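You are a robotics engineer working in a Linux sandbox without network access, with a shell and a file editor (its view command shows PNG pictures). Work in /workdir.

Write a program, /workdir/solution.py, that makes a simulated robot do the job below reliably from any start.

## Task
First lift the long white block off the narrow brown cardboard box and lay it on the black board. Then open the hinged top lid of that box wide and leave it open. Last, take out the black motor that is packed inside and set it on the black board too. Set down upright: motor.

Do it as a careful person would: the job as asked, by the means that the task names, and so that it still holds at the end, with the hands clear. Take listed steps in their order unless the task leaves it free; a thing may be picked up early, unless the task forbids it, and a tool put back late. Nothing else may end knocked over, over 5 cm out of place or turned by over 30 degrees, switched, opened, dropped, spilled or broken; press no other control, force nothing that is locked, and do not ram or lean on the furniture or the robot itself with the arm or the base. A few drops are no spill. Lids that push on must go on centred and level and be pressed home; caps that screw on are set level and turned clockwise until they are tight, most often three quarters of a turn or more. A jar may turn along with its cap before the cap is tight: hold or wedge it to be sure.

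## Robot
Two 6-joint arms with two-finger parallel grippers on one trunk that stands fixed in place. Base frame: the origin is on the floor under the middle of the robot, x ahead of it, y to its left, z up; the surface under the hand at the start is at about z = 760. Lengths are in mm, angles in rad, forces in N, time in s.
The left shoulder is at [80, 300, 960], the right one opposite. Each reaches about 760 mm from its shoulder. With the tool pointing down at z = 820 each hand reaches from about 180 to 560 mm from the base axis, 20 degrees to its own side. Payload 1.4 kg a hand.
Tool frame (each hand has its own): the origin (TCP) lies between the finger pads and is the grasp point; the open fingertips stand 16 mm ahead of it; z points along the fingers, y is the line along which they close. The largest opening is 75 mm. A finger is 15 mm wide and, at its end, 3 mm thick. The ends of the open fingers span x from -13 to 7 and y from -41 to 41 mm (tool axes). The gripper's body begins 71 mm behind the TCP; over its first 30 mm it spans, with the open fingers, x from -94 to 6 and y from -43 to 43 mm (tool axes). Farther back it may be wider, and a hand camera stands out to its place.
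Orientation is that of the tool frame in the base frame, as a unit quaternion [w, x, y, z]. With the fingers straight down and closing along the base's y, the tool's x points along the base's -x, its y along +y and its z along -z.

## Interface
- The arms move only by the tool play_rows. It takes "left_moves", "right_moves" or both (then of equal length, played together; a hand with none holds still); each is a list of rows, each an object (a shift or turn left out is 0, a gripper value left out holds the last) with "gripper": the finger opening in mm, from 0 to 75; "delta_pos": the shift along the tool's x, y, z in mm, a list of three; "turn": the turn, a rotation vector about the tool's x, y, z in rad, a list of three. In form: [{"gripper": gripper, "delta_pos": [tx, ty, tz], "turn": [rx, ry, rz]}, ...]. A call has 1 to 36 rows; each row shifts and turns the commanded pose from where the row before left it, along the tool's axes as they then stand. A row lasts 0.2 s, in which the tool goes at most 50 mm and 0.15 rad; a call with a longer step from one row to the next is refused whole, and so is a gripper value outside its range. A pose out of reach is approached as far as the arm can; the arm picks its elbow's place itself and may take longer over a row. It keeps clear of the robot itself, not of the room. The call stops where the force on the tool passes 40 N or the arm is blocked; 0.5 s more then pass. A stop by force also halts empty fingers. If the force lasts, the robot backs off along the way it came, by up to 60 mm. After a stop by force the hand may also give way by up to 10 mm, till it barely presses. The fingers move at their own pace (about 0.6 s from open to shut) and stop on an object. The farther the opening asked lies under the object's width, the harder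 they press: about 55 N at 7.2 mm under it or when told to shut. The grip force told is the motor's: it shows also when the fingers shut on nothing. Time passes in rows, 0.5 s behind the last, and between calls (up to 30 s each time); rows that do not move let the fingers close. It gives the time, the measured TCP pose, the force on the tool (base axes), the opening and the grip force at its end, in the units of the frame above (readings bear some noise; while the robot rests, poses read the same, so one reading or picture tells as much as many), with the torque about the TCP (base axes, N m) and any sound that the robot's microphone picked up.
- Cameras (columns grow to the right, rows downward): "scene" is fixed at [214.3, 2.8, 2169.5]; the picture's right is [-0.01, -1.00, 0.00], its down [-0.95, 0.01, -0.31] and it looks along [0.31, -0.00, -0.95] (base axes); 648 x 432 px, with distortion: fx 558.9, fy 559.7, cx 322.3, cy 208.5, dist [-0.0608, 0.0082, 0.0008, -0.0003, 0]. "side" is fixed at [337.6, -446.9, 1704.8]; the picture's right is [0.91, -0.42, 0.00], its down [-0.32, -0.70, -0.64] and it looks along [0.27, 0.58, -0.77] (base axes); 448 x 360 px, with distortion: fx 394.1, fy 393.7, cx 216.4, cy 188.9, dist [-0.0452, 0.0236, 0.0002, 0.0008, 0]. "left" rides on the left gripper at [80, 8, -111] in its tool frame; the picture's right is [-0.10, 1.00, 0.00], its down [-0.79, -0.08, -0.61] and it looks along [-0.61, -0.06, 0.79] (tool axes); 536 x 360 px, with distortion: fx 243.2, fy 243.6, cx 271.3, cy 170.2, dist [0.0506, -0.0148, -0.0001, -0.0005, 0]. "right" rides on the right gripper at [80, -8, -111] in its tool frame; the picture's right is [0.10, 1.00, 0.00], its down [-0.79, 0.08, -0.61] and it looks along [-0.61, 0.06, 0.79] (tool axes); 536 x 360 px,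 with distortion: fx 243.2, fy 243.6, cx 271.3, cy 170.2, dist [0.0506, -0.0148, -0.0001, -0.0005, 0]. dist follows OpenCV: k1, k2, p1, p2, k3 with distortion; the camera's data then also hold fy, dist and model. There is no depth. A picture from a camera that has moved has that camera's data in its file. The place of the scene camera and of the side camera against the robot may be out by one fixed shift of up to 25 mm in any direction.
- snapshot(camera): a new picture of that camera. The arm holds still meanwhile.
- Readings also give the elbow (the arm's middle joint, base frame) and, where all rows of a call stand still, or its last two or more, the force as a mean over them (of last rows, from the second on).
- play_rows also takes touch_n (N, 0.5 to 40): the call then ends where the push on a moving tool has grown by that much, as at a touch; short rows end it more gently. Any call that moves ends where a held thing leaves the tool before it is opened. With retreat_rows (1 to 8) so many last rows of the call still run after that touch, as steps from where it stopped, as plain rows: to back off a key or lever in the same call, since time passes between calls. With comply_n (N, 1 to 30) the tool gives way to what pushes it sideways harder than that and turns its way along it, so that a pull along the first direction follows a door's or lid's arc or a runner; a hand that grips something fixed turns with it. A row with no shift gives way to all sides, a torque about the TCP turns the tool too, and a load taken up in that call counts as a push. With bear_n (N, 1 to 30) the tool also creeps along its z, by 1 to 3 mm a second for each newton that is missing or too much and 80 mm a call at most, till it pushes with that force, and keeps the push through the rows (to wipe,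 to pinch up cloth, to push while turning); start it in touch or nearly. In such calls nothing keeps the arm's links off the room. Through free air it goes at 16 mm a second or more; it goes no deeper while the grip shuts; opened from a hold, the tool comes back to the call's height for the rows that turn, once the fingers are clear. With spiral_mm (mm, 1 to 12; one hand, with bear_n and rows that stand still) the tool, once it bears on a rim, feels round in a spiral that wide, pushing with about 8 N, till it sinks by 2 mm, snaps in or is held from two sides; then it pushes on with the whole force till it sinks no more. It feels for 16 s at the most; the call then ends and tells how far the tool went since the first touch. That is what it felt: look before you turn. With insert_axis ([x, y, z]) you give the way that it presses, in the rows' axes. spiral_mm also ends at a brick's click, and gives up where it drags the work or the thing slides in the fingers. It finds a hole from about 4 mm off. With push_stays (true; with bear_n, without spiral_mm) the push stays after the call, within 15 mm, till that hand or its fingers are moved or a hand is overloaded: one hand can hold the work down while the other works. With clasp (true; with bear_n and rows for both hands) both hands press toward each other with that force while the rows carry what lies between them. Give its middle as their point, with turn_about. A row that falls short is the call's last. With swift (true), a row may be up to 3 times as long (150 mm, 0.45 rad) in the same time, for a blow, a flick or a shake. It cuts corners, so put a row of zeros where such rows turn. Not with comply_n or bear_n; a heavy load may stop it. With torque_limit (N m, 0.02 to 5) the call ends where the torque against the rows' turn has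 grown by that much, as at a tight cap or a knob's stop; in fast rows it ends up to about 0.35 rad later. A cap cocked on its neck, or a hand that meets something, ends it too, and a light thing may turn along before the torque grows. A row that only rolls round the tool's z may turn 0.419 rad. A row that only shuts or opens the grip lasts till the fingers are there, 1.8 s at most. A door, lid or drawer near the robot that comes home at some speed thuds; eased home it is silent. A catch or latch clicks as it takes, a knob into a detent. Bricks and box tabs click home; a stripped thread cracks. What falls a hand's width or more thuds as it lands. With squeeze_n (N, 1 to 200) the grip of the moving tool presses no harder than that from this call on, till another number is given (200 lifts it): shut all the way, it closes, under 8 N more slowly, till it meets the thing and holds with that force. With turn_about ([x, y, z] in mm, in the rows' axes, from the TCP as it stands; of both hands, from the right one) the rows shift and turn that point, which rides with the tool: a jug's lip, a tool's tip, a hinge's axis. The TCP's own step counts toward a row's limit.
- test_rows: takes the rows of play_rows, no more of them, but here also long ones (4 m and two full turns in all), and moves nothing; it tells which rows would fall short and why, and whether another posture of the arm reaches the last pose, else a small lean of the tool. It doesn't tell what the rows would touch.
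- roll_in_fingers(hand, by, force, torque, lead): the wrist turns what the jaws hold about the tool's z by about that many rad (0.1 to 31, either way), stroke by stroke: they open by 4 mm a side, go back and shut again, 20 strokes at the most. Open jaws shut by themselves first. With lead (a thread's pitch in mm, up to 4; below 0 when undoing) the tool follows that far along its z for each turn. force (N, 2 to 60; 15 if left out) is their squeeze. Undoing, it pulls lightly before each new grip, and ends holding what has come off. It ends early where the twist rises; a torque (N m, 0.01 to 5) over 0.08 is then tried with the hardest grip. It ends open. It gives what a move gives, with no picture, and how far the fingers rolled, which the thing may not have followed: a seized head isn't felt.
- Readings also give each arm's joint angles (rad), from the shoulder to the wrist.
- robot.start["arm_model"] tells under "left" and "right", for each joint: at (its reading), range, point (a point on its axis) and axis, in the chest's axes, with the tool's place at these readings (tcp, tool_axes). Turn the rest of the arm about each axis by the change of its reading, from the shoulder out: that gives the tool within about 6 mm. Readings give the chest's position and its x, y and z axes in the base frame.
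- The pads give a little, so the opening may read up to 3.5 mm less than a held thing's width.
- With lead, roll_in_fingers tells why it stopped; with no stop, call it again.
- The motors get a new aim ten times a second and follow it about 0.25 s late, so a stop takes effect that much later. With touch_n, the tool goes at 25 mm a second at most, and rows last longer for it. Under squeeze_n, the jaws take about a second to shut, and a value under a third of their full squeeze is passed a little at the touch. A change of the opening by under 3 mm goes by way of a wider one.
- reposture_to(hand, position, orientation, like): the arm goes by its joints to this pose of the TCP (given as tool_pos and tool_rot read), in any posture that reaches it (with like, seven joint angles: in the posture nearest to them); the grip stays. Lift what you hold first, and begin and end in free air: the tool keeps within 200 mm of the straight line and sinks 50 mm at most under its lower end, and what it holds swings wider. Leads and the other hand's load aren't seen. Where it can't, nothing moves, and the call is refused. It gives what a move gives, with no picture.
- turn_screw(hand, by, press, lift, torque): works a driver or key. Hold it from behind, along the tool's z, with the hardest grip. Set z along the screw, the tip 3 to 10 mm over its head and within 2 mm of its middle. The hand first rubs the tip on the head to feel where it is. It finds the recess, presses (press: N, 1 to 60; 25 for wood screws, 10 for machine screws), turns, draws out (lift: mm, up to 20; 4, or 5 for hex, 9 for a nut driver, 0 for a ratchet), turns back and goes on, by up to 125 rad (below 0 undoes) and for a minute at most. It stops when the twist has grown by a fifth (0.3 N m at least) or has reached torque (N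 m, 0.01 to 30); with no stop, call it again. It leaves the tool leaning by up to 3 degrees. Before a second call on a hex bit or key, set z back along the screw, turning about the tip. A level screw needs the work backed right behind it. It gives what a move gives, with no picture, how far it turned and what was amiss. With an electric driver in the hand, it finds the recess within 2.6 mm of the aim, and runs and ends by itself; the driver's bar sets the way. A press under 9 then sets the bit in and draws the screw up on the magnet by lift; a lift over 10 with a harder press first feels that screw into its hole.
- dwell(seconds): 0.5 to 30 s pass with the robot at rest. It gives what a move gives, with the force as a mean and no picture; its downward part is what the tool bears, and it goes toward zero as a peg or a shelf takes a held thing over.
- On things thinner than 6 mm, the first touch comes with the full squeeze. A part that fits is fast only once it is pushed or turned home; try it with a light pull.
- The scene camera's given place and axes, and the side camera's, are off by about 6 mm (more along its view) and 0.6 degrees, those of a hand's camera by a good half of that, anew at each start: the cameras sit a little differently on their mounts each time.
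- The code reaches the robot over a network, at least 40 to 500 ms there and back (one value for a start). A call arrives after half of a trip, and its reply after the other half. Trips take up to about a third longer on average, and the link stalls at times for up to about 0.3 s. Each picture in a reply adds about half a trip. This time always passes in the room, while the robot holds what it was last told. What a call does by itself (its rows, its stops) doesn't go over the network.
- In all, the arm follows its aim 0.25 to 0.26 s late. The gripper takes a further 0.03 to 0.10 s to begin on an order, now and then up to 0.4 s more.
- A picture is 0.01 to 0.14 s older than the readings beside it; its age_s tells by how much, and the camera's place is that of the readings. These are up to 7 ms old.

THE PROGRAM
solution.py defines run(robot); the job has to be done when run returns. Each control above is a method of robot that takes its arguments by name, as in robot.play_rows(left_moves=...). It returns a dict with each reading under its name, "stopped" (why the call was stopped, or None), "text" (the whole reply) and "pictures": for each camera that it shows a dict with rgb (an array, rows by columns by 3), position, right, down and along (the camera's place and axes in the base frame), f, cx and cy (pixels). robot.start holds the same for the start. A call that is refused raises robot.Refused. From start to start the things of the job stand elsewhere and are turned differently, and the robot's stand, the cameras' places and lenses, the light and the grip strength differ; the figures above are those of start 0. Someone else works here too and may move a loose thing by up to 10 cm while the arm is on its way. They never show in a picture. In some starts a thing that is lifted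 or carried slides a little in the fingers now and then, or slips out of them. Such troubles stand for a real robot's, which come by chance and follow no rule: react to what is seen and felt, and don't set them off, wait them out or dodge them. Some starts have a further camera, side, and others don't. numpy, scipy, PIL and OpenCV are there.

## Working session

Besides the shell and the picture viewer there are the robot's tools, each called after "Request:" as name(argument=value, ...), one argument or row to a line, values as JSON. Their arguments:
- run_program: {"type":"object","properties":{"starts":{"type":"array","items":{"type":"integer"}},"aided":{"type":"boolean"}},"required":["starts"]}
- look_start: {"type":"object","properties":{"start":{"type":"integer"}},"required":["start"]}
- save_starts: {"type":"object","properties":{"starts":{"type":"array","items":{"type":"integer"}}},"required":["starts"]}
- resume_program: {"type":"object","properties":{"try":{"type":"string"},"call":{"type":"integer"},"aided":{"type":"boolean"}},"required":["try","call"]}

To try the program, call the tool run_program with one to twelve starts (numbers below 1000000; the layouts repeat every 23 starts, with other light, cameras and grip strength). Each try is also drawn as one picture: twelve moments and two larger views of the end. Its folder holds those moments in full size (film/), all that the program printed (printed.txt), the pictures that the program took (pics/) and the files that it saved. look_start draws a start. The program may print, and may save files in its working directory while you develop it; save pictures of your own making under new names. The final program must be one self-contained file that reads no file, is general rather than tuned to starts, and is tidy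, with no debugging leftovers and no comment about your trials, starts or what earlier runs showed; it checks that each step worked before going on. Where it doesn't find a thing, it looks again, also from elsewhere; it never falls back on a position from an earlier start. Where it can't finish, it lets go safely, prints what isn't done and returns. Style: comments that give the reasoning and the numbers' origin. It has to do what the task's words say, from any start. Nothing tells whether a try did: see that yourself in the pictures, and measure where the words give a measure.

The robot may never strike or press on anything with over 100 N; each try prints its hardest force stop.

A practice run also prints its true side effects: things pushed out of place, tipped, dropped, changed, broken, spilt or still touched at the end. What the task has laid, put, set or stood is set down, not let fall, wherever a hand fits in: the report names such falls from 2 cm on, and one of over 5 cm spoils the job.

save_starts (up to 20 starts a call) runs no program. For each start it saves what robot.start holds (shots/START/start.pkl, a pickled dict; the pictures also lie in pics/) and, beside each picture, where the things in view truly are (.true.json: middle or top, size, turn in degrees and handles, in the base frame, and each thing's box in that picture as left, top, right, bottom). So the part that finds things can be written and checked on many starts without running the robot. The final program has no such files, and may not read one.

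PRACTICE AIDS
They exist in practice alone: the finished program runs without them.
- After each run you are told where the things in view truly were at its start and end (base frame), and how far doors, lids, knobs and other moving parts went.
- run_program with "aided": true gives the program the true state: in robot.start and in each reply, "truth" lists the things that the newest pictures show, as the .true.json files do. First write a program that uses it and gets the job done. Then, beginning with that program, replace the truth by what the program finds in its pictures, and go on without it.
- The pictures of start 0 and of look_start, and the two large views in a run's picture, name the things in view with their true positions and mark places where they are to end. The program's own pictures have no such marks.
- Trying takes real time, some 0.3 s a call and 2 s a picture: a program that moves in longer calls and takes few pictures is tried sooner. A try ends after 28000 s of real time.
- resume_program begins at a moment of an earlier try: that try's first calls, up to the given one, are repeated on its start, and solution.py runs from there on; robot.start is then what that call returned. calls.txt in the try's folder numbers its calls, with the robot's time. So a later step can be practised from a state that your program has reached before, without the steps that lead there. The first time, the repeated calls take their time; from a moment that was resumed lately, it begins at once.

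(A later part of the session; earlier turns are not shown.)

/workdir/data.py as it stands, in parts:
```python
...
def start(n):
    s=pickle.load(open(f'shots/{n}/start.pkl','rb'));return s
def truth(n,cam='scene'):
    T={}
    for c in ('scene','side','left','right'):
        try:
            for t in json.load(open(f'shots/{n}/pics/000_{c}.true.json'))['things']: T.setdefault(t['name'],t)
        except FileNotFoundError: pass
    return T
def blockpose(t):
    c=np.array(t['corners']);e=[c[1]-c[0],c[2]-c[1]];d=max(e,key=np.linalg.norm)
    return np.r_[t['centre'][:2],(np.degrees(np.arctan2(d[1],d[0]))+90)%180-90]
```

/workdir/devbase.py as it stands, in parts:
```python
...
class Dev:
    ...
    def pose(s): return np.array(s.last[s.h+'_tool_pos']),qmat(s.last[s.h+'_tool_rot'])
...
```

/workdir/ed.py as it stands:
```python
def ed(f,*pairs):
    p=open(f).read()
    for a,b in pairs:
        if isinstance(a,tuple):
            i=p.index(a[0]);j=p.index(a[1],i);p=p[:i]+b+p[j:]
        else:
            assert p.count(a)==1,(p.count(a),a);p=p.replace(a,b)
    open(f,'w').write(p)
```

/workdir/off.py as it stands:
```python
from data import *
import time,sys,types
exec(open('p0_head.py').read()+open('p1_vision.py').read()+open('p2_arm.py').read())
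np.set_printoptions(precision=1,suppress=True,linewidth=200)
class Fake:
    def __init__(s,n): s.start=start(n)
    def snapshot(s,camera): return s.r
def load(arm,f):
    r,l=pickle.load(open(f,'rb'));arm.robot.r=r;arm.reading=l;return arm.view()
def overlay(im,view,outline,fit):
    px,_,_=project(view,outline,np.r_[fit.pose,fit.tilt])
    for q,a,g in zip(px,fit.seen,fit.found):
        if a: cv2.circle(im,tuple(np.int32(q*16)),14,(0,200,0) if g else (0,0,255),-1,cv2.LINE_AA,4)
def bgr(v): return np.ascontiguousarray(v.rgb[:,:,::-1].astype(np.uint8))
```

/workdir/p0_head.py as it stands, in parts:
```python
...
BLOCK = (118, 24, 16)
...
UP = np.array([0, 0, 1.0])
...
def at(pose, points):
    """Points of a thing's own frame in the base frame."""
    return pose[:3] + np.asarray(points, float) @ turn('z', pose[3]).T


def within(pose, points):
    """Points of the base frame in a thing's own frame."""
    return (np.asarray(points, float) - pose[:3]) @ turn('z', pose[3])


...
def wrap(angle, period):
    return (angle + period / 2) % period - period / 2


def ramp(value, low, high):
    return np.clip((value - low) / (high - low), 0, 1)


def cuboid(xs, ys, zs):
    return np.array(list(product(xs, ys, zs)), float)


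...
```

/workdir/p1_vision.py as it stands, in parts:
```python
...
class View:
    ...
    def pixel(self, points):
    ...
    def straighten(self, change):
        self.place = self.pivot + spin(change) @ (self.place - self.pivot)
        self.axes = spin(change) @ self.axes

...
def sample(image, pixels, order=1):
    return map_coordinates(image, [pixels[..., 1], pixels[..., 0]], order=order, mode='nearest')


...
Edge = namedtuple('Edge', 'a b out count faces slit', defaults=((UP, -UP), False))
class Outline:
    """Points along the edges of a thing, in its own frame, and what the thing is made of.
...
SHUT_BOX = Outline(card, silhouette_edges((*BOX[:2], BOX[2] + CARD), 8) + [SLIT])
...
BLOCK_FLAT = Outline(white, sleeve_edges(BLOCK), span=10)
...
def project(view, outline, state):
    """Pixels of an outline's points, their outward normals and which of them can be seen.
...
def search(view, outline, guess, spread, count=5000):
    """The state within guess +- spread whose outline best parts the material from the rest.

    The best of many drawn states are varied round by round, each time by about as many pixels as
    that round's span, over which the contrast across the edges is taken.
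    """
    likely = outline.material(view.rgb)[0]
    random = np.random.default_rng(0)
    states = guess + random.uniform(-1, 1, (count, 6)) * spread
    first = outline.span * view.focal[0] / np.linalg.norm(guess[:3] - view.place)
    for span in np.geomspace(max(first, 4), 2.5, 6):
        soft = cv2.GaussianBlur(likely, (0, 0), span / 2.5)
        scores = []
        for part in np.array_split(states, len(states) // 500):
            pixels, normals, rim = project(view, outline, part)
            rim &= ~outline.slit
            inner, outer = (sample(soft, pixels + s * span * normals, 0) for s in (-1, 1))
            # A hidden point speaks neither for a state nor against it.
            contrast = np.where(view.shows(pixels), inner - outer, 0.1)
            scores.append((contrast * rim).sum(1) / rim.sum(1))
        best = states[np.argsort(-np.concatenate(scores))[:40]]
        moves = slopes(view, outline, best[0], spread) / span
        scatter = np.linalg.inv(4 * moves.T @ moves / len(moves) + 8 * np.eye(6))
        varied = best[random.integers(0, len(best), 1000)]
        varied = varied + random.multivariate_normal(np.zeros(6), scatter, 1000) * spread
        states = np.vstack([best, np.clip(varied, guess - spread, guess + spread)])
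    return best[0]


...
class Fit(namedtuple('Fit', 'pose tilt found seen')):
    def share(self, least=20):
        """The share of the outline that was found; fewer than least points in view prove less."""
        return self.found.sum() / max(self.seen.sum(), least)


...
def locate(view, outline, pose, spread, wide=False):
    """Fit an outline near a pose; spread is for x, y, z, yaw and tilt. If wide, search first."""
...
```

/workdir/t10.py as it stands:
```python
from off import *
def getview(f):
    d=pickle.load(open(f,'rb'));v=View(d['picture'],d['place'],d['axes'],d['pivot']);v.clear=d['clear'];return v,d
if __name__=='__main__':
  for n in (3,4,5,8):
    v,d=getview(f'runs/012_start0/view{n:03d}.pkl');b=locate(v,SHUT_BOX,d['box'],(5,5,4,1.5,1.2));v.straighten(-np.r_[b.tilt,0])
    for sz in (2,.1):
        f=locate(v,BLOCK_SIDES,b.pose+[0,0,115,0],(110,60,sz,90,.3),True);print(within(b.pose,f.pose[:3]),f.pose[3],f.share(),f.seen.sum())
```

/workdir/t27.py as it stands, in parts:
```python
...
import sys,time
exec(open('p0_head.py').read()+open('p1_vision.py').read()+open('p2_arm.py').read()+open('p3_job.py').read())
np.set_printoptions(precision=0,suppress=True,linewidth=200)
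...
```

View /workdir/v/a.png

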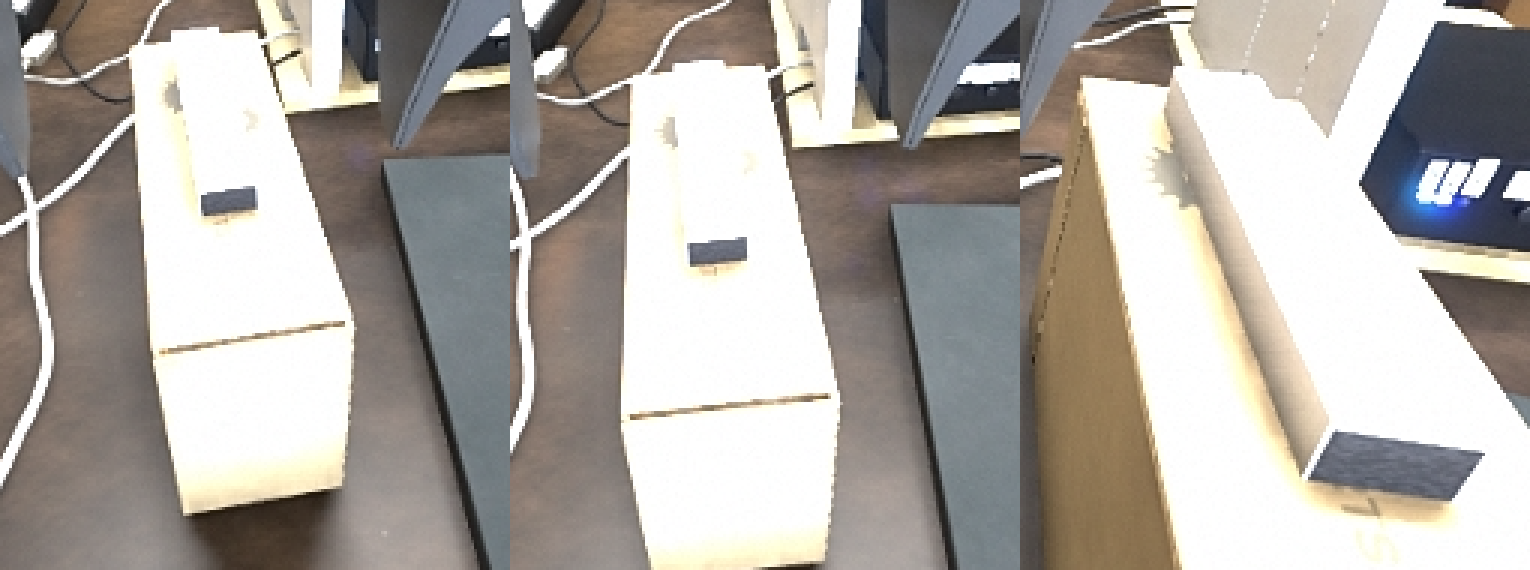

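```bash
cd /workdir; cat > t32.py <<'E'
from t10 import *
import glob,re
rows={}
for f in sorted(glob.glob('runs/0[23]*_start*/view004.pkl')):
    s=int(re.search(r'start(\d+)',f).group(1))
    try: v,d=getview(f)
    except Exception as e: continue
    if d.get('box') is None: continue
    b=locate(v,SHUT_BOX,d['box'],(5,5,4,1.5,1.2))
    if b.share()<0.7: continue
    v.straighten(-np.r_[b.tilt,0])
    p=v.pixel(at(b.pose,cuboid(np.linspace(-85,-55,5),np.linspace(-28,28,5),[115])))
    col=[np.median(sample(v.rgb[...,i],p)) for i in range(3)]
    log=open(f.replace('view004.pkl','log.txt')).read()
    m=re.search(r"BLOCK_FLAT'\] W \[.*?\] \[.*?\] (\S+) (\d+)",log)
    rows[s]=(col,m.groups() if m else None,np.median(v.rgb),f)
for s,(c,m,med,f) in sorted(rows.items(),key=lambda r:r[1][0][2]): print(s,np.int32(c),m,int(med),end=' | ')
pickle.dump({s:r[3] for s,r in rows.items()},open('v4.pkl','wb'))
E
python3 t32.py
```

```text
82 [215 181 134] ('1.00', '43') 56 | 81 [235 194 139] ('1.00', '43') 60 | 73 [200 184 143] ('1.00', '43') 58 | 0 [238 197 143] ('1.00', '43') 64 | 80 [232 197 146] ('1.00', '43') 60 | 79 [243 204 146] ('0.98', '43') 61 | 69 [217 193 146] ('1.00', '43') 59 | 87 [241 205 147] ('1.00', '43') 63 | 56 [215 196 148] ('1.00', '43') 55 | 72 [243 213 152] ('0.86', '43') 67 | 46 [228 204 155] ('1.00', '43') 65 | 53 [253 213 155] ('1.00', '43') 67 | 91 [252 216 157] ('1.00', '43') 66 | 78 [237 210 160] ('1.00', '43') 66 | 76 [254 218 162] ('1.00', '43') 69 | 58 [253 218 163] ('1.00', '43') 70 | 20 [254 225 164] ('1.00', '43') 68 | 50 [249 218 164] ('1.00', '43') 67 | 84 [244 213 164] ('1.00', '43') 65 | 74 [254 224 165] ('1.00', '43') 69 | 54 [254 228 165] ('0.84', '43') 69 | 52 [244 219 166] ('1.00', '43') 64 | 71 [230 206 166] ('0.91', '43') 64 | 88 [239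 215 166] ('1.00', '43') 64 | 13 [255 221 167] ('1.00', '43') 66 | 42 [254 224 167] ('1.00', '43') 67 | 61 [254 231 167] ('1.00', '43') 78 | 1 [242 219 168] ('1.00', '43') 67 | 22 [254 224 169] ('1.00', '43') 69 | 83 [252 224 169] ('1.00', '43') 68 | 3 [254 232 169] ('0.93', '43') 74 | 57 [241 219 170] ('1.00', '43') 64 | 6 [251 227 172] ('1.00', '43') 68 | 2 [255 228 173] ('1.00', '43') 70 | 45 [249 223 173] ('1.00', '43') 65 | 64 [252 228 175] ('1.00', '43') 67 | 65 [240 222 175] ('1.00', '43') 72 | 92 [243 222 176] ('1.00', '43') 70 | 67 [253 234 176] ('1.00', '43') 69 | 55 [242 222 179] ('1.00', '43') 71 | 77 [254 234 180] ('0.79', '43') 69 | 86 [248 226 181] ('1.00', '43') 70 | 66 [255 249 183] ('1.00', '43') 75 | 4 [235 224 183] ('1.00', '43') 70 | 17 [243 231 185] ('0.98', '43') 68 | 5 [254 244 186] ('1.00', '43') 74 | 93 [254 242 186] ('1.00', '43') 71 | 15 [254 231 186] ('1.00', '43') 72 | 44 [254 238 187] ('1.00', '43') 72 | 16 [254 254 188] ('1.00', '43') 79 | 40 [250 233 190] ('1.00', '43') 72 | 68 [240 233 192] ('1.00', '43') 75 | 85 [245 237 194] ('1.00', '43') 74 | 62 [254 254 196] ('1.00', '43') 78 | 75 [253 244 196] ('1.00', '43') 75 | 7 [254 242 198] ('1.00', '43') 76 | 70 [254 249 198] ('1.00', '43') 77 | 43 [255 254 198] ('1.00', '43') 83 | 12 [255 253 199] ('1.00', '43') 82 | 21 [240 236 201] ('1.00', '43') 77 | 47 [254 250 204] ('1.00', '43') 75 | 63 [254 254 207] ('1.00', '43') 82 | 89 [253 243 208] ('1.00', '43') 72 | 60 [254 254 216] ('1.00', '43') 81 | 8 [254 254 232] ('1.00', '43') 95 | 59 [254 254 238] ('0.84', '43') 97 | 90 [254 254 254] ('0.49', '43') 128 | 
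```

Request:
save_starts(
  starts=[1000,1001,1002,1003,1004,1005,1006,1007,1008,1009,1010,1011,1012,1013,1014,1015,1016,1017,1018,1019],
)

```text
shots/1000: start.pkl, pics/000_scene.true.json, pics/000_right.true.json, pics/000_left.true.json, pics/000_side.true.json
shots/1001: start.pkl, pics/000_scene.true.json, pics/000_right.true.json, pics/000_left.true.json, pics/000_side.true.json
shots/1002: start.pkl, pics/000_scene.true.json, pics/000_right.true.json, pics/000_left.true.json, pics/000_side.true.json
shots/1003: start.pkl, pics/000_scene.true.json, pics/000_right.true.json, pics/000_left.true.json, pics/000_side.true.json
shots/1004: start.pkl, pics/000_scene.true.json, pics/000_right.true.json, pics/000_left.true.json, pics/000_side.true.json
shots/1005: start.pkl, pics/000_scene.true.json, pics/000_right.true.json, pics/000_left.true.json, pics/000_side.true.json
shots/1006: start.pkl, pics/000_scene.true.json, pics/000_right.true.json, pics/000_left.true.json, pics/000_side.true.json
shots/1007: start.pkl, pics/000_scene.true.json, pics/000_right.true.json, pics/000_left.true.json, pics/000_side.true.json
shots/1008: start.pkl, pics/000_scene.true.json, pics/000_right.true.json, pics/000_left.true.json, pics/000_side.true.json
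shots/1009: start.pkl, pics/000_scene.true.json, pics/000_right.true.json, pics/000_left.true.json, pics/000_side.true.json
shots/1010: start.pkl, pics/000_scene.true.json, pics/000_right.true.json, pics/000_left.true.json, pics/000_side.true.json
shots/1011: start.pkl, pics/000_scene.true.json, pics/000_right.true.json, pics/000_left.true.json, pics/000_side.true.json
shots/1012: start.pkl, pics/000_scene.true.json, pics/000_right.true.json, pics/000_left.true.json, pics/000_side.true.json
shots/1013: start.pkl, pics/000_scene.true.json, pics/000_right.true.json, pics/000_left.true.json, pics/000_side.true.json
shots/1014: start.pkl, pics/000_scene.true.json, pics/000_right.true.json, pics/000_left.true.json, pics/000_side.true.json
shots/1015: start.pkl, pics/000_scene.true.json, pics/000_right.true.json, pics/000_left.true.json, pics/000_side.true.json
shots/1016: start.pkl, pics/000_scene.true.json, pics/000_right.true.json, pics/000_left.true.json, pics/000_side.true.json
shots/1017: start.pkl, pics/000_scene.true.json, pics/000_right.true.json, pics/000_left.true.json, pics/000_side.true.json
shots/1018: start.pkl, pics/000_scene.true.json, pics/000_right.true.json, pics/000_left.true.json, pics/000_side.true.json
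shots/1019: start.pkl, pics/000_scene.true.json, pics/000_right.true.json, pics/000_left.true.json, pics/000_side.true.json
```

```bash
cd /workdir; ls shots | tr '\n' ' '; cat data.py
```

```text
0 1 10 1000 1001 1002 1003 1004 1005 1006 1007 1008 1009 1010 1011 1012 1013 1014 1015 1016 1017 1018 1019 11 12 13 14 15 16 17 18 19 2 20 21 22 23 24 25 26 27 28 29 3 30 31 32 33 34 35 36 37 38 39 4 5 6 7 8 9 import pickle,json,glob,numpy as np
def start(n):
    s=pickle.load(open(f'shots/{n}/start.pkl','rb'));return s
def truth(n,cam='scene'):
    T={}
    for c in ('scene','side','left','right'):
        try:
            for t in json.load(open(f'shots/{n}/pics/000_{c}.true.json'))['things']: T.setdefault(t['name'],t)
        except FileNotFoundError: pass
    return T
def blockpose(t):
    c=np.array(t['corners']);e=[c[1]-c[0],c[2]-c[1]];d=max(e,key=np.linalg.norm)
    return np.r_[t['centre'][:2],(np.degrees(np.arctan2(d[1],d[0]))+90)%180-90]
```

Request:
save_starts(
  starts=[1020,1021,1022,1023,1024,1025,1026,1027,1028,1029,1030,1031,1032,1033,1034,1035,1036,1037,1038,1039],
)

```text
shots/1020: start.pkl, pics/000_scene.true.json, pics/000_right.true.json, pics/000_left.true.json, pics/000_side.true.json
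shots/1021: start.pkl, pics/000_scene.true.json, pics/000_right.true.json, pics/000_left.true.json, pics/000_side.true.json
shots/1022: start.pkl, pics/000_scene.true.json, pics/000_right.true.json, pics/000_left.true.json, pics/000_side.true.json
shots/1023: start.pkl, pics/000_scene.true.json, pics/000_right.true.json, pics/000_left.true.json, pics/000_side.true.json
shots/1024: start.pkl, pics/000_scene.true.json, pics/000_right.true.json, pics/000_left.true.json, pics/000_side.true.json
shots/1025: start.pkl, pics/000_scene.true.json, pics/000_right.true.json, pics/000_left.true.json, pics/000_side.true.json
shots/1026: start.pkl, pics/000_scene.true.json, pics/000_right.true.json, pics/000_left.true.json, pics/000_side.true.json
shots/1027: start.pkl, pics/000_scene.true.json, pics/000_right.true.json, pics/000_left.true.json, pics/000_side.true.json
shots/1028: start.pkl, pics/000_scene.true.json, pics/000_right.true.json, pics/000_left.true.json, pics/000_side.true.json
shots/1029: start.pkl, pics/000_scene.true.json, pics/000_right.true.json, pics/000_left.true.json, pics/000_side.true.json
shots/1030: start.pkl, pics/000_scene.true.json, pics/000_right.true.json, pics/000_left.true.json, pics/000_side.true.json
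shots/1031: start.pkl, pics/000_scene.true.json, pics/000_right.true.json, pics/000_left.true.json, pics/000_side.true.json
shots/1032: start.pkl, pics/000_scene.true.json, pics/000_right.true.json, pics/000_left.true.json, pics/000_side.true.json
shots/1033: start.pkl, pics/000_scene.true.json, pics/000_right.true.json, pics/000_left.true.json, pics/000_side.true.json
shots/1034: start.pkl, pics/000_scene.true.json, pics/000_right.true.json, pics/000_left.true.json, pics/000_side.true.json
shots/1035: start.pkl, pics/000_scene.true.json, pics/000_right.true.json, pics/000_left.true.json, pics/000_side.true.json
shots/1036: start.pkl, pics/000_scene.true.json, pics/000_right.true.json, pics/000_left.true.json, pics/000_side.true.json
shots/1037: start.pkl, pics/000_scene.true.json, pics/000_right.true.json, pics/000_left.true.json, pics/000_side.true.json
shots/1038: start.pkl, pics/000_scene.true.json, pics/000_right.true.json, pics/000_left.true.json, pics/000_side.true.json
shots/1039: start.pkl, pics/000_scene.true.json, pics/000_right.true.json, pics/000_left.true.json, pics/000_side.true.json
```

Request:
save_starts(
  starts=[1040,1041,1042,1043,1044,1045,1046,1047,1048,1049,1050,1051,1052,1053,1054,1055,1056,1057,1058,1059],
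)

```text
shots/1040: start.pkl, pics/000_scene.true.json, pics/000_right.true.json, pics/000_left.true.json, pics/000_side.true.json
shots/1041: start.pkl, pics/000_scene.true.json, pics/000_right.true.json, pics/000_left.true.json, pics/000_side.true.json
shots/1042: start.pkl, pics/000_scene.true.json, pics/000_right.true.json, pics/000_left.true.json, pics/000_side.true.json
shots/1043: start.pkl, pics/000_scene.true.json, pics/000_right.true.json, pics/000_left.true.json, pics/000_side.true.json
shots/1044: start.pkl, pics/000_scene.true.json, pics/000_right.true.json, pics/000_left.true.json, pics/000_side.true.json
shots/1045: start.pkl, pics/000_scene.true.json, pics/000_right.true.json, pics/000_left.true.json, pics/000_side.true.json
shots/1046: start.pkl, pics/000_scene.true.json, pics/000_right.true.json, pics/000_left.true.json, pics/000_side.true.json
shots/1047: start.pkl, pics/000_scene.true.json, pics/000_right.true.json, pics/000_left.true.json, pics/000_side.true.json
shots/1048: start.pkl, pics/000_scene.true.json, pics/000_right.true.json, pics/000_left.true.json, pics/000_side.true.json
shots/1049: start.pkl, pics/000_scene.true.json, pics/000_right.true.json, pics/000_left.true.json, pics/000_side.true.json
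shots/1050: start.pkl, pics/000_scene.true.json, pics/000_right.true.json, pics/000_left.true.json, pics/000_side.true.json
shots/1051: start.pkl, pics/000_scene.true.json, pics/000_right.true.json, pics/000_left.true.json, pics/000_side.true.json
shots/1052: start.pkl, pics/000_scene.true.json, pics/000_right.true.json, pics/000_left.true.json, pics/000_side.true.json
shots/1053: start.pkl, pics/000_scene.true.json, pics/000_right.true.json, pics/000_left.true.json, pics/000_side.true.json
shots/1054: start.pkl, pics/000_scene.true.json, pics/000_right.true.json, pics/000_left.true.json, pics/000_side.true.json
shots/1055: start.pkl, pics/000_scene.true.json, pics/000_right.true.json, pics/000_left.true.json, pics/000_side.true.json
shots/1056: start.pkl, pics/000_scene.true.json, pics/000_right.true.json, pics/000_left.true.json, pics/000_side.true.json
shots/1057: start.pkl, pics/000_scene.true.json, pics/000_right.true.json, pics/000_left.true.json, pics/000_side.true.json
shots/1058: start.pkl, pics/000_scene.true.json, pics/000_right.true.json, pics/000_left.true.json, pics/000_side.true.json
shots/1059: start.pkl, pics/000_scene.true.json, pics/000_right.true.json, pics/000_left.true.json, pics/000_side.true.json
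```

Request:
save_starts(
  starts=[1060,1061,1062,1063,1064,1065,1066,1067,1068,1069,1070,1071,1072,1073,1074,1075,1076,1077,1078,1079],
)

```text
shots/1060: start.pkl, pics/000_scene.true.json, pics/000_right.true.json, pics/000_left.true.json, pics/000_side.true.json
shots/1061: start.pkl, pics/000_scene.true.json, pics/000_right.true.json, pics/000_left.true.json, pics/000_side.true.json
shots/1062: start.pkl, pics/000_scene.true.json, pics/000_right.true.json, pics/000_left.true.json, pics/000_side.true.json
shots/1063: start.pkl, pics/000_scene.true.json, pics/000_right.true.json, pics/000_left.true.json, pics/000_side.true.json
shots/1064: start.pkl, pics/000_scene.true.json, pics/000_right.true.json, pics/000_left.true.json, pics/000_side.true.json
shots/1065: start.pkl, pics/000_scene.true.json, pics/000_right.true.json, pics/000_left.true.json, pics/000_side.true.json
shots/1066: start.pkl, pics/000_scene.true.json, pics/000_right.true.json, pics/000_left.true.json, pics/000_side.true.json
shots/1067: start.pkl, pics/000_scene.true.json, pics/000_right.true.json, pics/000_left.true.json, pics/000_side.true.json
shots/1068: start.pkl, pics/000_scene.true.json, pics/000_right.true.json, pics/000_left.true.json, pics/000_side.true.json
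shots/1069: start.pkl, pics/000_scene.true.json, pics/000_right.true.json, pics/000_left.true.json, pics/000_side.true.json
shots/1070: start.pkl, pics/000_scene.true.json, pics/000_right.true.json, pics/000_left.true.json, pics/000_side.true.json
shots/1071: start.pkl, pics/000_scene.true.json, pics/000_right.true.json, pics/000_left.true.json, pics/000_side.true.json
shots/1072: start.pkl, pics/000_scene.true.json, pics/000_right.true.json, pics/000_left.true.json, pics/000_side.true.json
shots/1073: start.pkl, pics/000_scene.true.json, pics/000_right.true.json, pics/000_left.true.json, pics/000_side.true.json
shots/1074: start.pkl, pics/000_scene.true.json, pics/000_right.true.json, pics/000_left.true.json, pics/000_side.true.json
shots/1075: start.pkl, pics/000_scene.true.json, pics/000_right.true.json, pics/000_left.true.json, pics/000_side.true.json
shots/1076: start.pkl, pics/000_scene.true.json, pics/000_right.true.json, pics/000_left.true.json, pics/000_side.true.json
shots/1077: start.pkl, pics/000_scene.true.json, pics/000_right.true.json, pics/000_left.true.json, pics/000_side.true.json
shots/1078: start.pkl, pics/000_scene.true.json, pics/000_right.true.json, pics/000_left.true.json, pics/000_side.true.json
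shots/1079: start.pkl, pics/000_scene.true.json, pics/000_right.true.json, pics/000_left.true.json, pics/000_side.true.json
```

Request:
save_starts(
  starts=[1080,1081,1082,1083,1084,1085,1086,1087,1088,1089,1090,1091,1092,1093,1094,1095,1096,1097,90,59],
)

```text
shots/1080: start.pkl, pics/000_scene.true.json, pics/000_right.true.json, pics/000_left.true.json, pics/000_side.true.json
shots/1081: start.pkl, pics/000_scene.true.json, pics/000_right.true.json, pics/000_left.true.json, pics/000_side.true.json
shots/1082: start.pkl, pics/000_scene.true.json, pics/000_right.true.json, pics/000_left.true.json, pics/000_side.true.json
shots/1083: start.pkl, pics/000_scene.true.json, pics/000_right.true.json, pics/000_left.true.json, pics/000_side.true.json
shots/1084: start.pkl, pics/000_scene.true.json, pics/000_right.true.json, pics/000_left.true.json, pics/000_side.true.json
shots/1085: start.pkl, pics/000_scene.true.json, pics/000_right.true.json, pics/000_left.true.json, pics/000_side.true.json
shots/1086: start.pkl, pics/000_scene.true.json, pics/000_right.true.json, pics/000_left.true.json, pics/000_side.true.json
shots/1087: start.pkl, pics/000_scene.true.json, pics/000_right.true.json, pics/000_left.true.json, pics/000_side.true.json
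shots/1088: start.pkl, pics/000_scene.true.json, pics/000_right.true.json, pics/000_left.true.json, pics/000_side.true.json
shots/1089: start.pkl, pics/000_scene.true.json, pics/000_right.true.json, pics/000_left.true.json, pics/000_side.true.json
shots/1090: start.pkl, pics/000_scene.true.json, pics/000_right.true.json, pics/000_left.true.json, pics/000_side.true.json
shots/1091: start.pkl, pics/000_scene.true.json, pics/000_right.true.json, pics/000_left.true.json, pics/000_side.true.json
shots/1092: start.pkl, pics/000_scene.true.json, pics/000_right.true.json, pics/000_left.true.json, pics/000_side.true.json
shots/1093: start.pkl, pics/000_scene.true.json, pics/000_right.true.json, pics/000_left.true.json, pics/000_side.true.json
shots/1094: start.pkl, pics/000_scene.true.json, pics/000_right.true.json, pics/000_left.true.json, pics/000_side.true.json
shots/1095: start.pkl, pics/000_scene.true.json, pics/000_right.true.json, pics/000_left.true.json, pics/000_side.true.json
shots/1096: start.pkl, pics/000_scene.true.json, pics/000_right.true.json, pics/000_left.true.json, pics/000_side.true.json
shots/1097: start.pkl, pics/000_scene.true.json, pics/000_right.true.json, pics/000_left.true.json, pics/000_side.true.json
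shots/90: start.pkl, pics/000_scene.true.json, pics/000_right.true.json, pics/000_left.true.json, pics/000_side.true.json
shots/59: start.pkl, pics/000_scene.true.json, pics/000_right.true.json, pics/000_left.true.json, pics/000_side.true.json
```

```bash
cd /workdir; cat > t33.py <<'E'
from off import *
import os
R=[]
for n in sorted(int(x) for x in os.listdir('shots')):
    p=start(n)['pictures']
    R.append([n]+[np.median(p[c]['rgb']) if c in p else np.nan for c in ('left','right','scene','side')]+[np.median(p['left']['rgb'][...,2]/(p['left']['rgb'][...,0]+1.))*100,np.median(p['scene']['rgb'][...,2]/(p['scene']['rgb'][...,0]+1.))*100])
R=np.array(R)
for i,c in enumerate(('left','right','scene','side','left b/r','scene b/r'),1):
    r=R[~np.isnan(R[:,i])];o=r[np.argsort(r[:,i])]
    print(c,'median',np.median(o[:,i]),'low',[(int(a[0]),int(a[i])) for a in o[:6]],'high',[(int(a[0]),int(a[i])) for a in o[-9:]])
print(R[R[:,0]==90],R[R[:,0]==59],R[R[:,0]==8])
E
python3 t33.py
```

```text
left median 67.0 low [(1076, 51), (1062, 52), (17, 54), (1049, 54), (1056, 55), (1005, 55)] high [(32, 84), (1030, 84), (1028, 84), (1075, 85), (8, 86), (1040, 86), (18, 89), (1001, 94), (90, 116)]
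right median 69.0 low [(1041, 51), (1055, 56), (3, 58), (33, 58), (1035, 58), (1096, 58)] high [(1013, 85), (1043, 85), (1025, 86), (1001, 87), (24, 89), (1010, 91), (1040, 92), (1029, 93), (11, 93)]
scene median 70.0 low [(29, 54), (1012, 54), (1071, 54), (1095, 54), (1058, 55), (13, 55)] high [(15, 85), (1009, 86), (9, 86), (1075, 87), (1052, 88), (18, 92), (1002, 93), (16, 95), (12, 97)]
side median 92.0 low [(1026, 61), (1062, 62), (1074, 62), (1069, 64), (1061, 64), (1025, 66)] high [(7, 118), (1008, 118), (36, 119), (18, 119), (1001, 119), (1020, 123), (1081, 131), (1000, 134), (1052, 137)]
left b/r median 72.1336416747809 low [(25, 56), (1059, 60), (1065, 60), (1031, 61), (1096, 62), (30, 62)] high [(1048, 83), (1005, 84), (90, 84), (14, 84), (1071, 84), (1084, 85), (26, 86), (1021, 87), (1047, 90)]
scene b/r median 66.0078125 low [(1065, 54), (1008, 54), (1002, 55), (1059, 55), (11, 56), (1007, 56)] high [(14, 78), (1034, 79), (1072, 80), (1006, 81), (1080, 84), (1048, 84), (26, 86), (1095, 89), (1047, 97)]
[[ 90.  116.   63.   69.  105.   84.1  74.2]] [[ 59.   79.   81.   79.  115.   80.4  73.9]] [[  8.   86.   71.   70.  101.   75.3  60.5]]
```

```bash
cd /workdir; for f in p0_head p1_vision p2_arm p3_job; do cp $f.py old/${f}_c8.py; done
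cat > t34.py <<'E'
from t10 import *
import glob,re
from multiprocessing import Pool
def foam(rgb):
    return ramp(rgb[..., 1], 170, 120), -rgb[..., 1]
def end_edges(size,dy=1,top=2,bot=0):
    y, z = size[1] / 2 - dy, size[2] - top
    edges=[]
    for x in (size[0]/2,-size[0]/2):
        faces=((x,0,0),(0,0,0))
        edges+=[Edge((x,-y,z),(x,y,z),UP,9,faces),Edge((x,-y,bot),(x,y,bot),-UP,9,faces)]
        edges+=[Edge((x,s*y,bot),(x,s*y,z),(0,s,0),5,faces) for s in (1,-1)]
    return edges
END=Outline(foam,end_edges(BLOCK),span=6)
def one(a):
    s,f=a
    v,d=getview(f)
    b=locate(v,SHUT_BOX,d['box'],(5,5,4,1.5,1.2));v.straighten(-np.r_[b.tilt,0])
    g=np.r_[at(b.pose,115*UP),0]
    full=locate(v,BLOCK_FLAT,g,(110,60,3,90,.3),True)
    end=locate(v,END,g,(110,60,3,90,.3),True)
    return s,full.share(),end.share(26),np.r_[within(full.pose,end.pose[:3]),wrap(end.pose[3]-full.pose[3],180)],within(b.pose,end.pose[:3]),end.pose[3]-b.pose[3]
if __name__=='__main__':
    V=pickle.load(open('v4.pkl','rb'))
    with Pool(8) as p: R=p.map(one,sorted(V.items()))
    for r in R:
        if r[2]<.9 or np.abs(r[3]).max()>4: print(r[0],'%.2f %.2f'%r[1:3],r[3],r[4],'%.1f'%r[5])
    ok=np.array([r[3] for r in R if r[2]>.72 and r[1]>.8 and np.abs(r[3]).max()<15]);print(len(ok),len(R),ok.mean(0),ok.std(0))
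E
nproc; time python3 t34.py
```

```text
2
6 1.00 1.00 [ 4.   3.7 -4.3  3.6] [ 11.1 -15.5 114.9] -3.3
7 1.00 1.00 [ 4.2  0.8 -4.3  0.8] [ 14.2 -18.4 114.7] -5.8
16 1.00 0.93 [ 13.1 -41.2  -3.4 -83.3] [ 69.7 -31.9 114.6] -53.0
17 0.98 1.00 [-5.9 -3.7  4.  -5.8] [ 28.  -13.5 116.7] -0.3
52 1.00 1.00 [ 3.9  0.4 -4.   0.4] [ 10.5 -18.9 115.8] -6.5
54 0.84 0.79 [-13.1 -42.6  -0.5 -70.8] [ 46.3 -53.8 115.9] -47.2
59 0.84 1.00 [ 4.1  0.7 -5.1  0.1] [-10.    4.6 115.6] -0.7
62 1.00 0.93 [ 32.7 -34.8  -2.3 -57.7] [ 83.  -16.7 115.9] -27.5
66 1.00 1.00 [ 4.3 -0.  -4.3  0.1] [ 20.8  -0.2 115. ] 0.3
70 1.00 0.89 [-0.1 -4.6 -1.1 -4.8] [ 17.3  -4.9 117.6] -4.5
73 1.00 0.71 [100.2  13.1  -2.8 -10.2] [ 90.9   1.3 115. ] -6.4
77 0.79 0.75 [-11.1 -40.9   1.5 -71.8] [ 49.3 -52.4 116. ] -48.2
81 1.00 1.00 [ 4.2  1.2 -3.8  1.5] [ 20.8   1.1 114.7] 1.7
85 1.00 0.96 [ 14.6 -40.2  -2.5 -80.8] [ 71.8 -30.3 114.7] -50.6
88 1.00 0.93 [45.6 77.5 -2.7 70.6] [ 83.5  55.7 115.1] 46.0
90 0.49 1.00 [  0.9  40.2  -1.5 -66.8] [ 20.9   0.5 114.5] 1.1
59 67 [ 1.6  0.8 -1.8  0.5] [1.9 1.4 2.  1.4]<string>:307: RuntimeWarning: invalid value encountered in divide
<string>:307: RuntimeWarning: invalid value encountered in divide
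<string>:307: RuntimeWarning: invalid value encountered in divide
<string>:307: RuntimeWarning: invalid value encountered in divide
<string>:307: RuntimeWarning: invalid value encountered in divide
<string>:307: RuntimeWarning: invalid value encountered in divide
<string>:307: RuntimeWarning: invalid value encountered in divide
<string>:307: RuntimeWarning: invalid value encountered in divide

real	0m32.543s
user	1m2.083s
sys	0m1.063s
```

```bash
cd /workdir; cat > e.py <<'E'
from ed import ed
ed('p1_vision.py',
("scores.append((contrast * rim).sum(1) / rim.sum(1))","scores.append((contrast * rim).sum(1) / np.maximum(rim.sum(1), 1))"))
E
python3 e.py; sed -i 's/end=locate(v,END,g,(110,60,3,90,.3),True)/end=locate(v,END,g+[0,0,0,b.pose[3]],(110,60,1,25,.3),True)/; s/>4: print/>5: print/' t34.py; python3 t34.py; python3 - <<'E'
from data import *
ys=[]
for n in range(23):
    T=truth(n);b=T['cardboard box'];k=T['white block'];p=blockpose(k)
    ys.append((round(p[0]-b['centre'][0]),round(p[1]-b['centre'][1]),round(p[2]),b['yaw']))
print(ys)
E
```

```text
16 1.00 0.89 [ 2.9  1.7 -3.1  2.9] [ 39.3   0.  114.9] 33.1
17 0.98 1.00 [-4.6 -4.7  2.5 -6.5] [ 29.5 -14.3 115.2] -1.0
54 0.84 0.64 [ 48.  -13.9  -1.2 -34. ] [ 90.8  -3.1 115.1] -10.4
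59 0.84 1.00 [ 4.5  0.8 -5.6  0.1] [ -9.6   4.7 115.1] -0.6
70 1.00 0.79 [ 1.3 -8.1 -3.4 -8.2] [ 18.7  -8.3 115.3] -8.0
73 1.00 0.71 [ 99.9  12.3  -2.8 -11.1] [ 90.7   0.4 115. ] -7.2
85 1.00 0.89 [ 2.2  1.7 -2.3  2.7] [ 40.   -0.3 114.9] 32.9
90 0.49 1.00 [  0.8  40.6  -1.1 -66.8] [ 20.6   0.5 114.9] 1.1
63 67 [ 2.   0.9 -2.3  0.6] [1.8 1.8 2.  1.7]
[(1, -4, -24, 90.0), (22, 0, 0, 90.0), (26, -9, 12, 90.0), (-12, 10, 20, 90.0), (-5, -19, 4, 90.0), (-9, -2, -26, 90.0), (12, -19, -7, 90.0), (15, -19, -6, 90.0), (43, -9, 24, 90.0), (-23, -8, -3, 90.0), (44, -2, -6, 90.0), (-33, 12, -3, 90.0), (22, 0, 0, 90.0), (-8, 4, -1, 90.0), (-1, 0, -30, 90.0), (-17, -3, -4, 90.0), (42, -3, 30, 90.0), (32, -8, 6, 90.0), (-27, 18, 3, 90.0), (13, 4, -24, 90.0), (22, 0, 0, 90.0), (22, 0, 0, 90.0), (31, -14, -18, 90.0)]
```

```bash
cd /workdir; cat > t35.py <<'E'
from t10 import *
import glob
for s in (90,86,73,79,91):
    R=[]
    for f in sorted(glob.glob(f'runs/035_start{s}/view*.pkl')):
        g=pickle.load(open(f,'rb'))['picture']['rgb'].astype(float)
        y=g.mean(2)
        R.append([np.median(y),y.mean(),np.exp(np.log(y+1).mean()),255*((y/255)**2.2).mean()**(1/2.2),np.percentile(y,25),np.percentile(y,75),np.percentile(y,90)])
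    R=np.array(R);print(s,len(R),R.mean(0),100*R.std(0)/R.mean(0))
    if s==86: print(R[:,0].astype(int),R[:,1].astype(int))
E
python3 t35.py
```

```text
90 26 [125.5 143.2 130.5 158.6  99.6 194.8 247.5] [ 5.1  4.8  4.9  4.8  7.4 10.8  5.1]
86 45 [ 77.1  95.8  80.2 116.2  53.5 123.3 194.9] [11.5  7.7  7.7  7.3 11.   9.7 12.4]
[67 68 78 74 81 70 75 63 68 73 80 75 68 73 66 64 66 63 79 66 75 76 84 79 93 72 88 86 81 89 91 83 86 70 73 67 77 86 86 89 92 92 66 80 72] [ 88  90  91  88  94  92  92  83  93 100 107 102  94  99  91  86  85  83  87  87  98  91 109  89 104  88 101  99  94 100 108 102 103  90  96  89  95 100 102 107 107 109  87  98  94]
73 34 [ 55.6  72.6  60.4  89.7  39.9  97.6 140.6] [11.5  6.4  6.7  5.8  7.8 10.5  7.5]
79 28 [ 63.2  77.9  64.   96.1  42.4 102.4 150.2] [ 6.9  5.6  6.3  5.7 10.7  7.8  8.3]
91 27 [ 69.3  80.4  68.1  97.1  44.8 105.  149. ] [ 5.8  6.2  6.   6.4  7.1  8.3 10. ]
```

```bash
cd /workdir; cat > t36.py <<'E'
import glob,cv2,numpy as np
out=[]
for d in sorted(glob.glob('runs/03[45]_start*')):
    f=sorted(glob.glob(d+'/pics/*_left.png'))
    out.append((d[-2:],[int(np.median(cv2.imread(x))) for x in f[:5]]))
print(out)
E
python3 t36.py; ls t*.py | xargs grep -l find_box_and_board; ls t*.py | xargs grep -l BOARD_TOP
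```

```text
[('72', [62, 90, 77, 67, 70]), ('73', [52, 88, 83, 50, 58]), ('74', [65, 90, 74, 64, 69]), ('75', [62, 103, 92, 70, 75]), ('76', [63, 98, 85, 66, 69]), ('77', [60, 101, 99, 68, 69]), ('78', [65, 95, 96, 63, 66]), ('79', [58, 99, 84, 61, 61]), ('80', [61, 93, 78, 69, 60]), ('81', [56, 75, 67, 61, 60]), ('82', [59, 93, 91, 58, 56]), ('83', [71, 112, 108, 62, 68]), ('73', [52, 88, 83, 50, 58]), ('79', [58, 99, 84, 61, 61]), ('84', [54, 98, 88, 67, 65]), ('85', [80, 102, 115, 73, 74]), ('86', [66, 98, 90, 69, 70]), ('87', [64, 105, 96, 58, 63]), ('88', [61, 93, 80, 62, 64]), ('89', [60, 102, 90, 64, 72]), ('90', [116, 201, 183, 121, 128]), ('91', [60, 105, 84, 70, 66]), ('92', [64, 108, 100, 69, 70]), ('93', [64, 99, 86, 74, 71])]
t24.py
t27.py
t11.py
t18.py
t4.py
t5.py
```

```bash
cd /workdir; cat > t37.py <<'E'
from t10 import *
V=pickle.load(open('v4.pkl','rb'));ims=[]
for s in (77,54,59,72,71,3):
    v,d=getview(V[s])
    b=locate(v,SHUT_BOX,d['box'],(5,5,4,1.5,1.2));v.straighten(-np.r_[b.tilt,0])
    f=locate(v,BLOCK_FLAT,np.r_[at(b.pose,115*UP),0],(110,60,3,90,.3),True)
    print(s,f.share(),within(b.pose,f.pose[:3]),f.pose[3]-b.pose[3])
    c=np.int32(v.pixel(at(b.pose,115*UP)));im=cv2.resize(bgr(v)[c[1]-60:c[1]+60,c[0]-50:c[0]+50],None,fx=4,fy=4,interpolation=cv2.INTER_CUBIC)
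    for q,a,g in zip(project(v,BLOCK_FLAT,np.r_[f.pose,f.tilt])[0],f.seen,f.found):
        if a: cv2.circle(im,tuple(np.int32((q-c+[50.5,60.5])*4)),2,(0,200,0) if g else (0,0,255),-1)
    ims.append(im[::-1,::-1])
cv2.imwrite('v/a.png',np.vstack([np.hstack(ims[:3]),np.hstack(ims[3:])]))
E
python3 t37.py
```

```text
77 0.7906976744186046 [ 43.2 -10.5 114.5] 23.56446505868133
54 0.8372093023255814 [ 41.3  -9.6 116.3] 23.60705476531246
59 0.8372093023255814 [-14.1   4.  120.7] -0.7169034843691667
72 0.813953488372093 [-11.7   8.2 114.3] 17.510063967917475
71 0.9069767441860465 [ 29.5 -11.4 111.6] 11.195278370512327
3 0.9302325581395349 [ -8.9   7.9 111.3] 18.273372219470794
```

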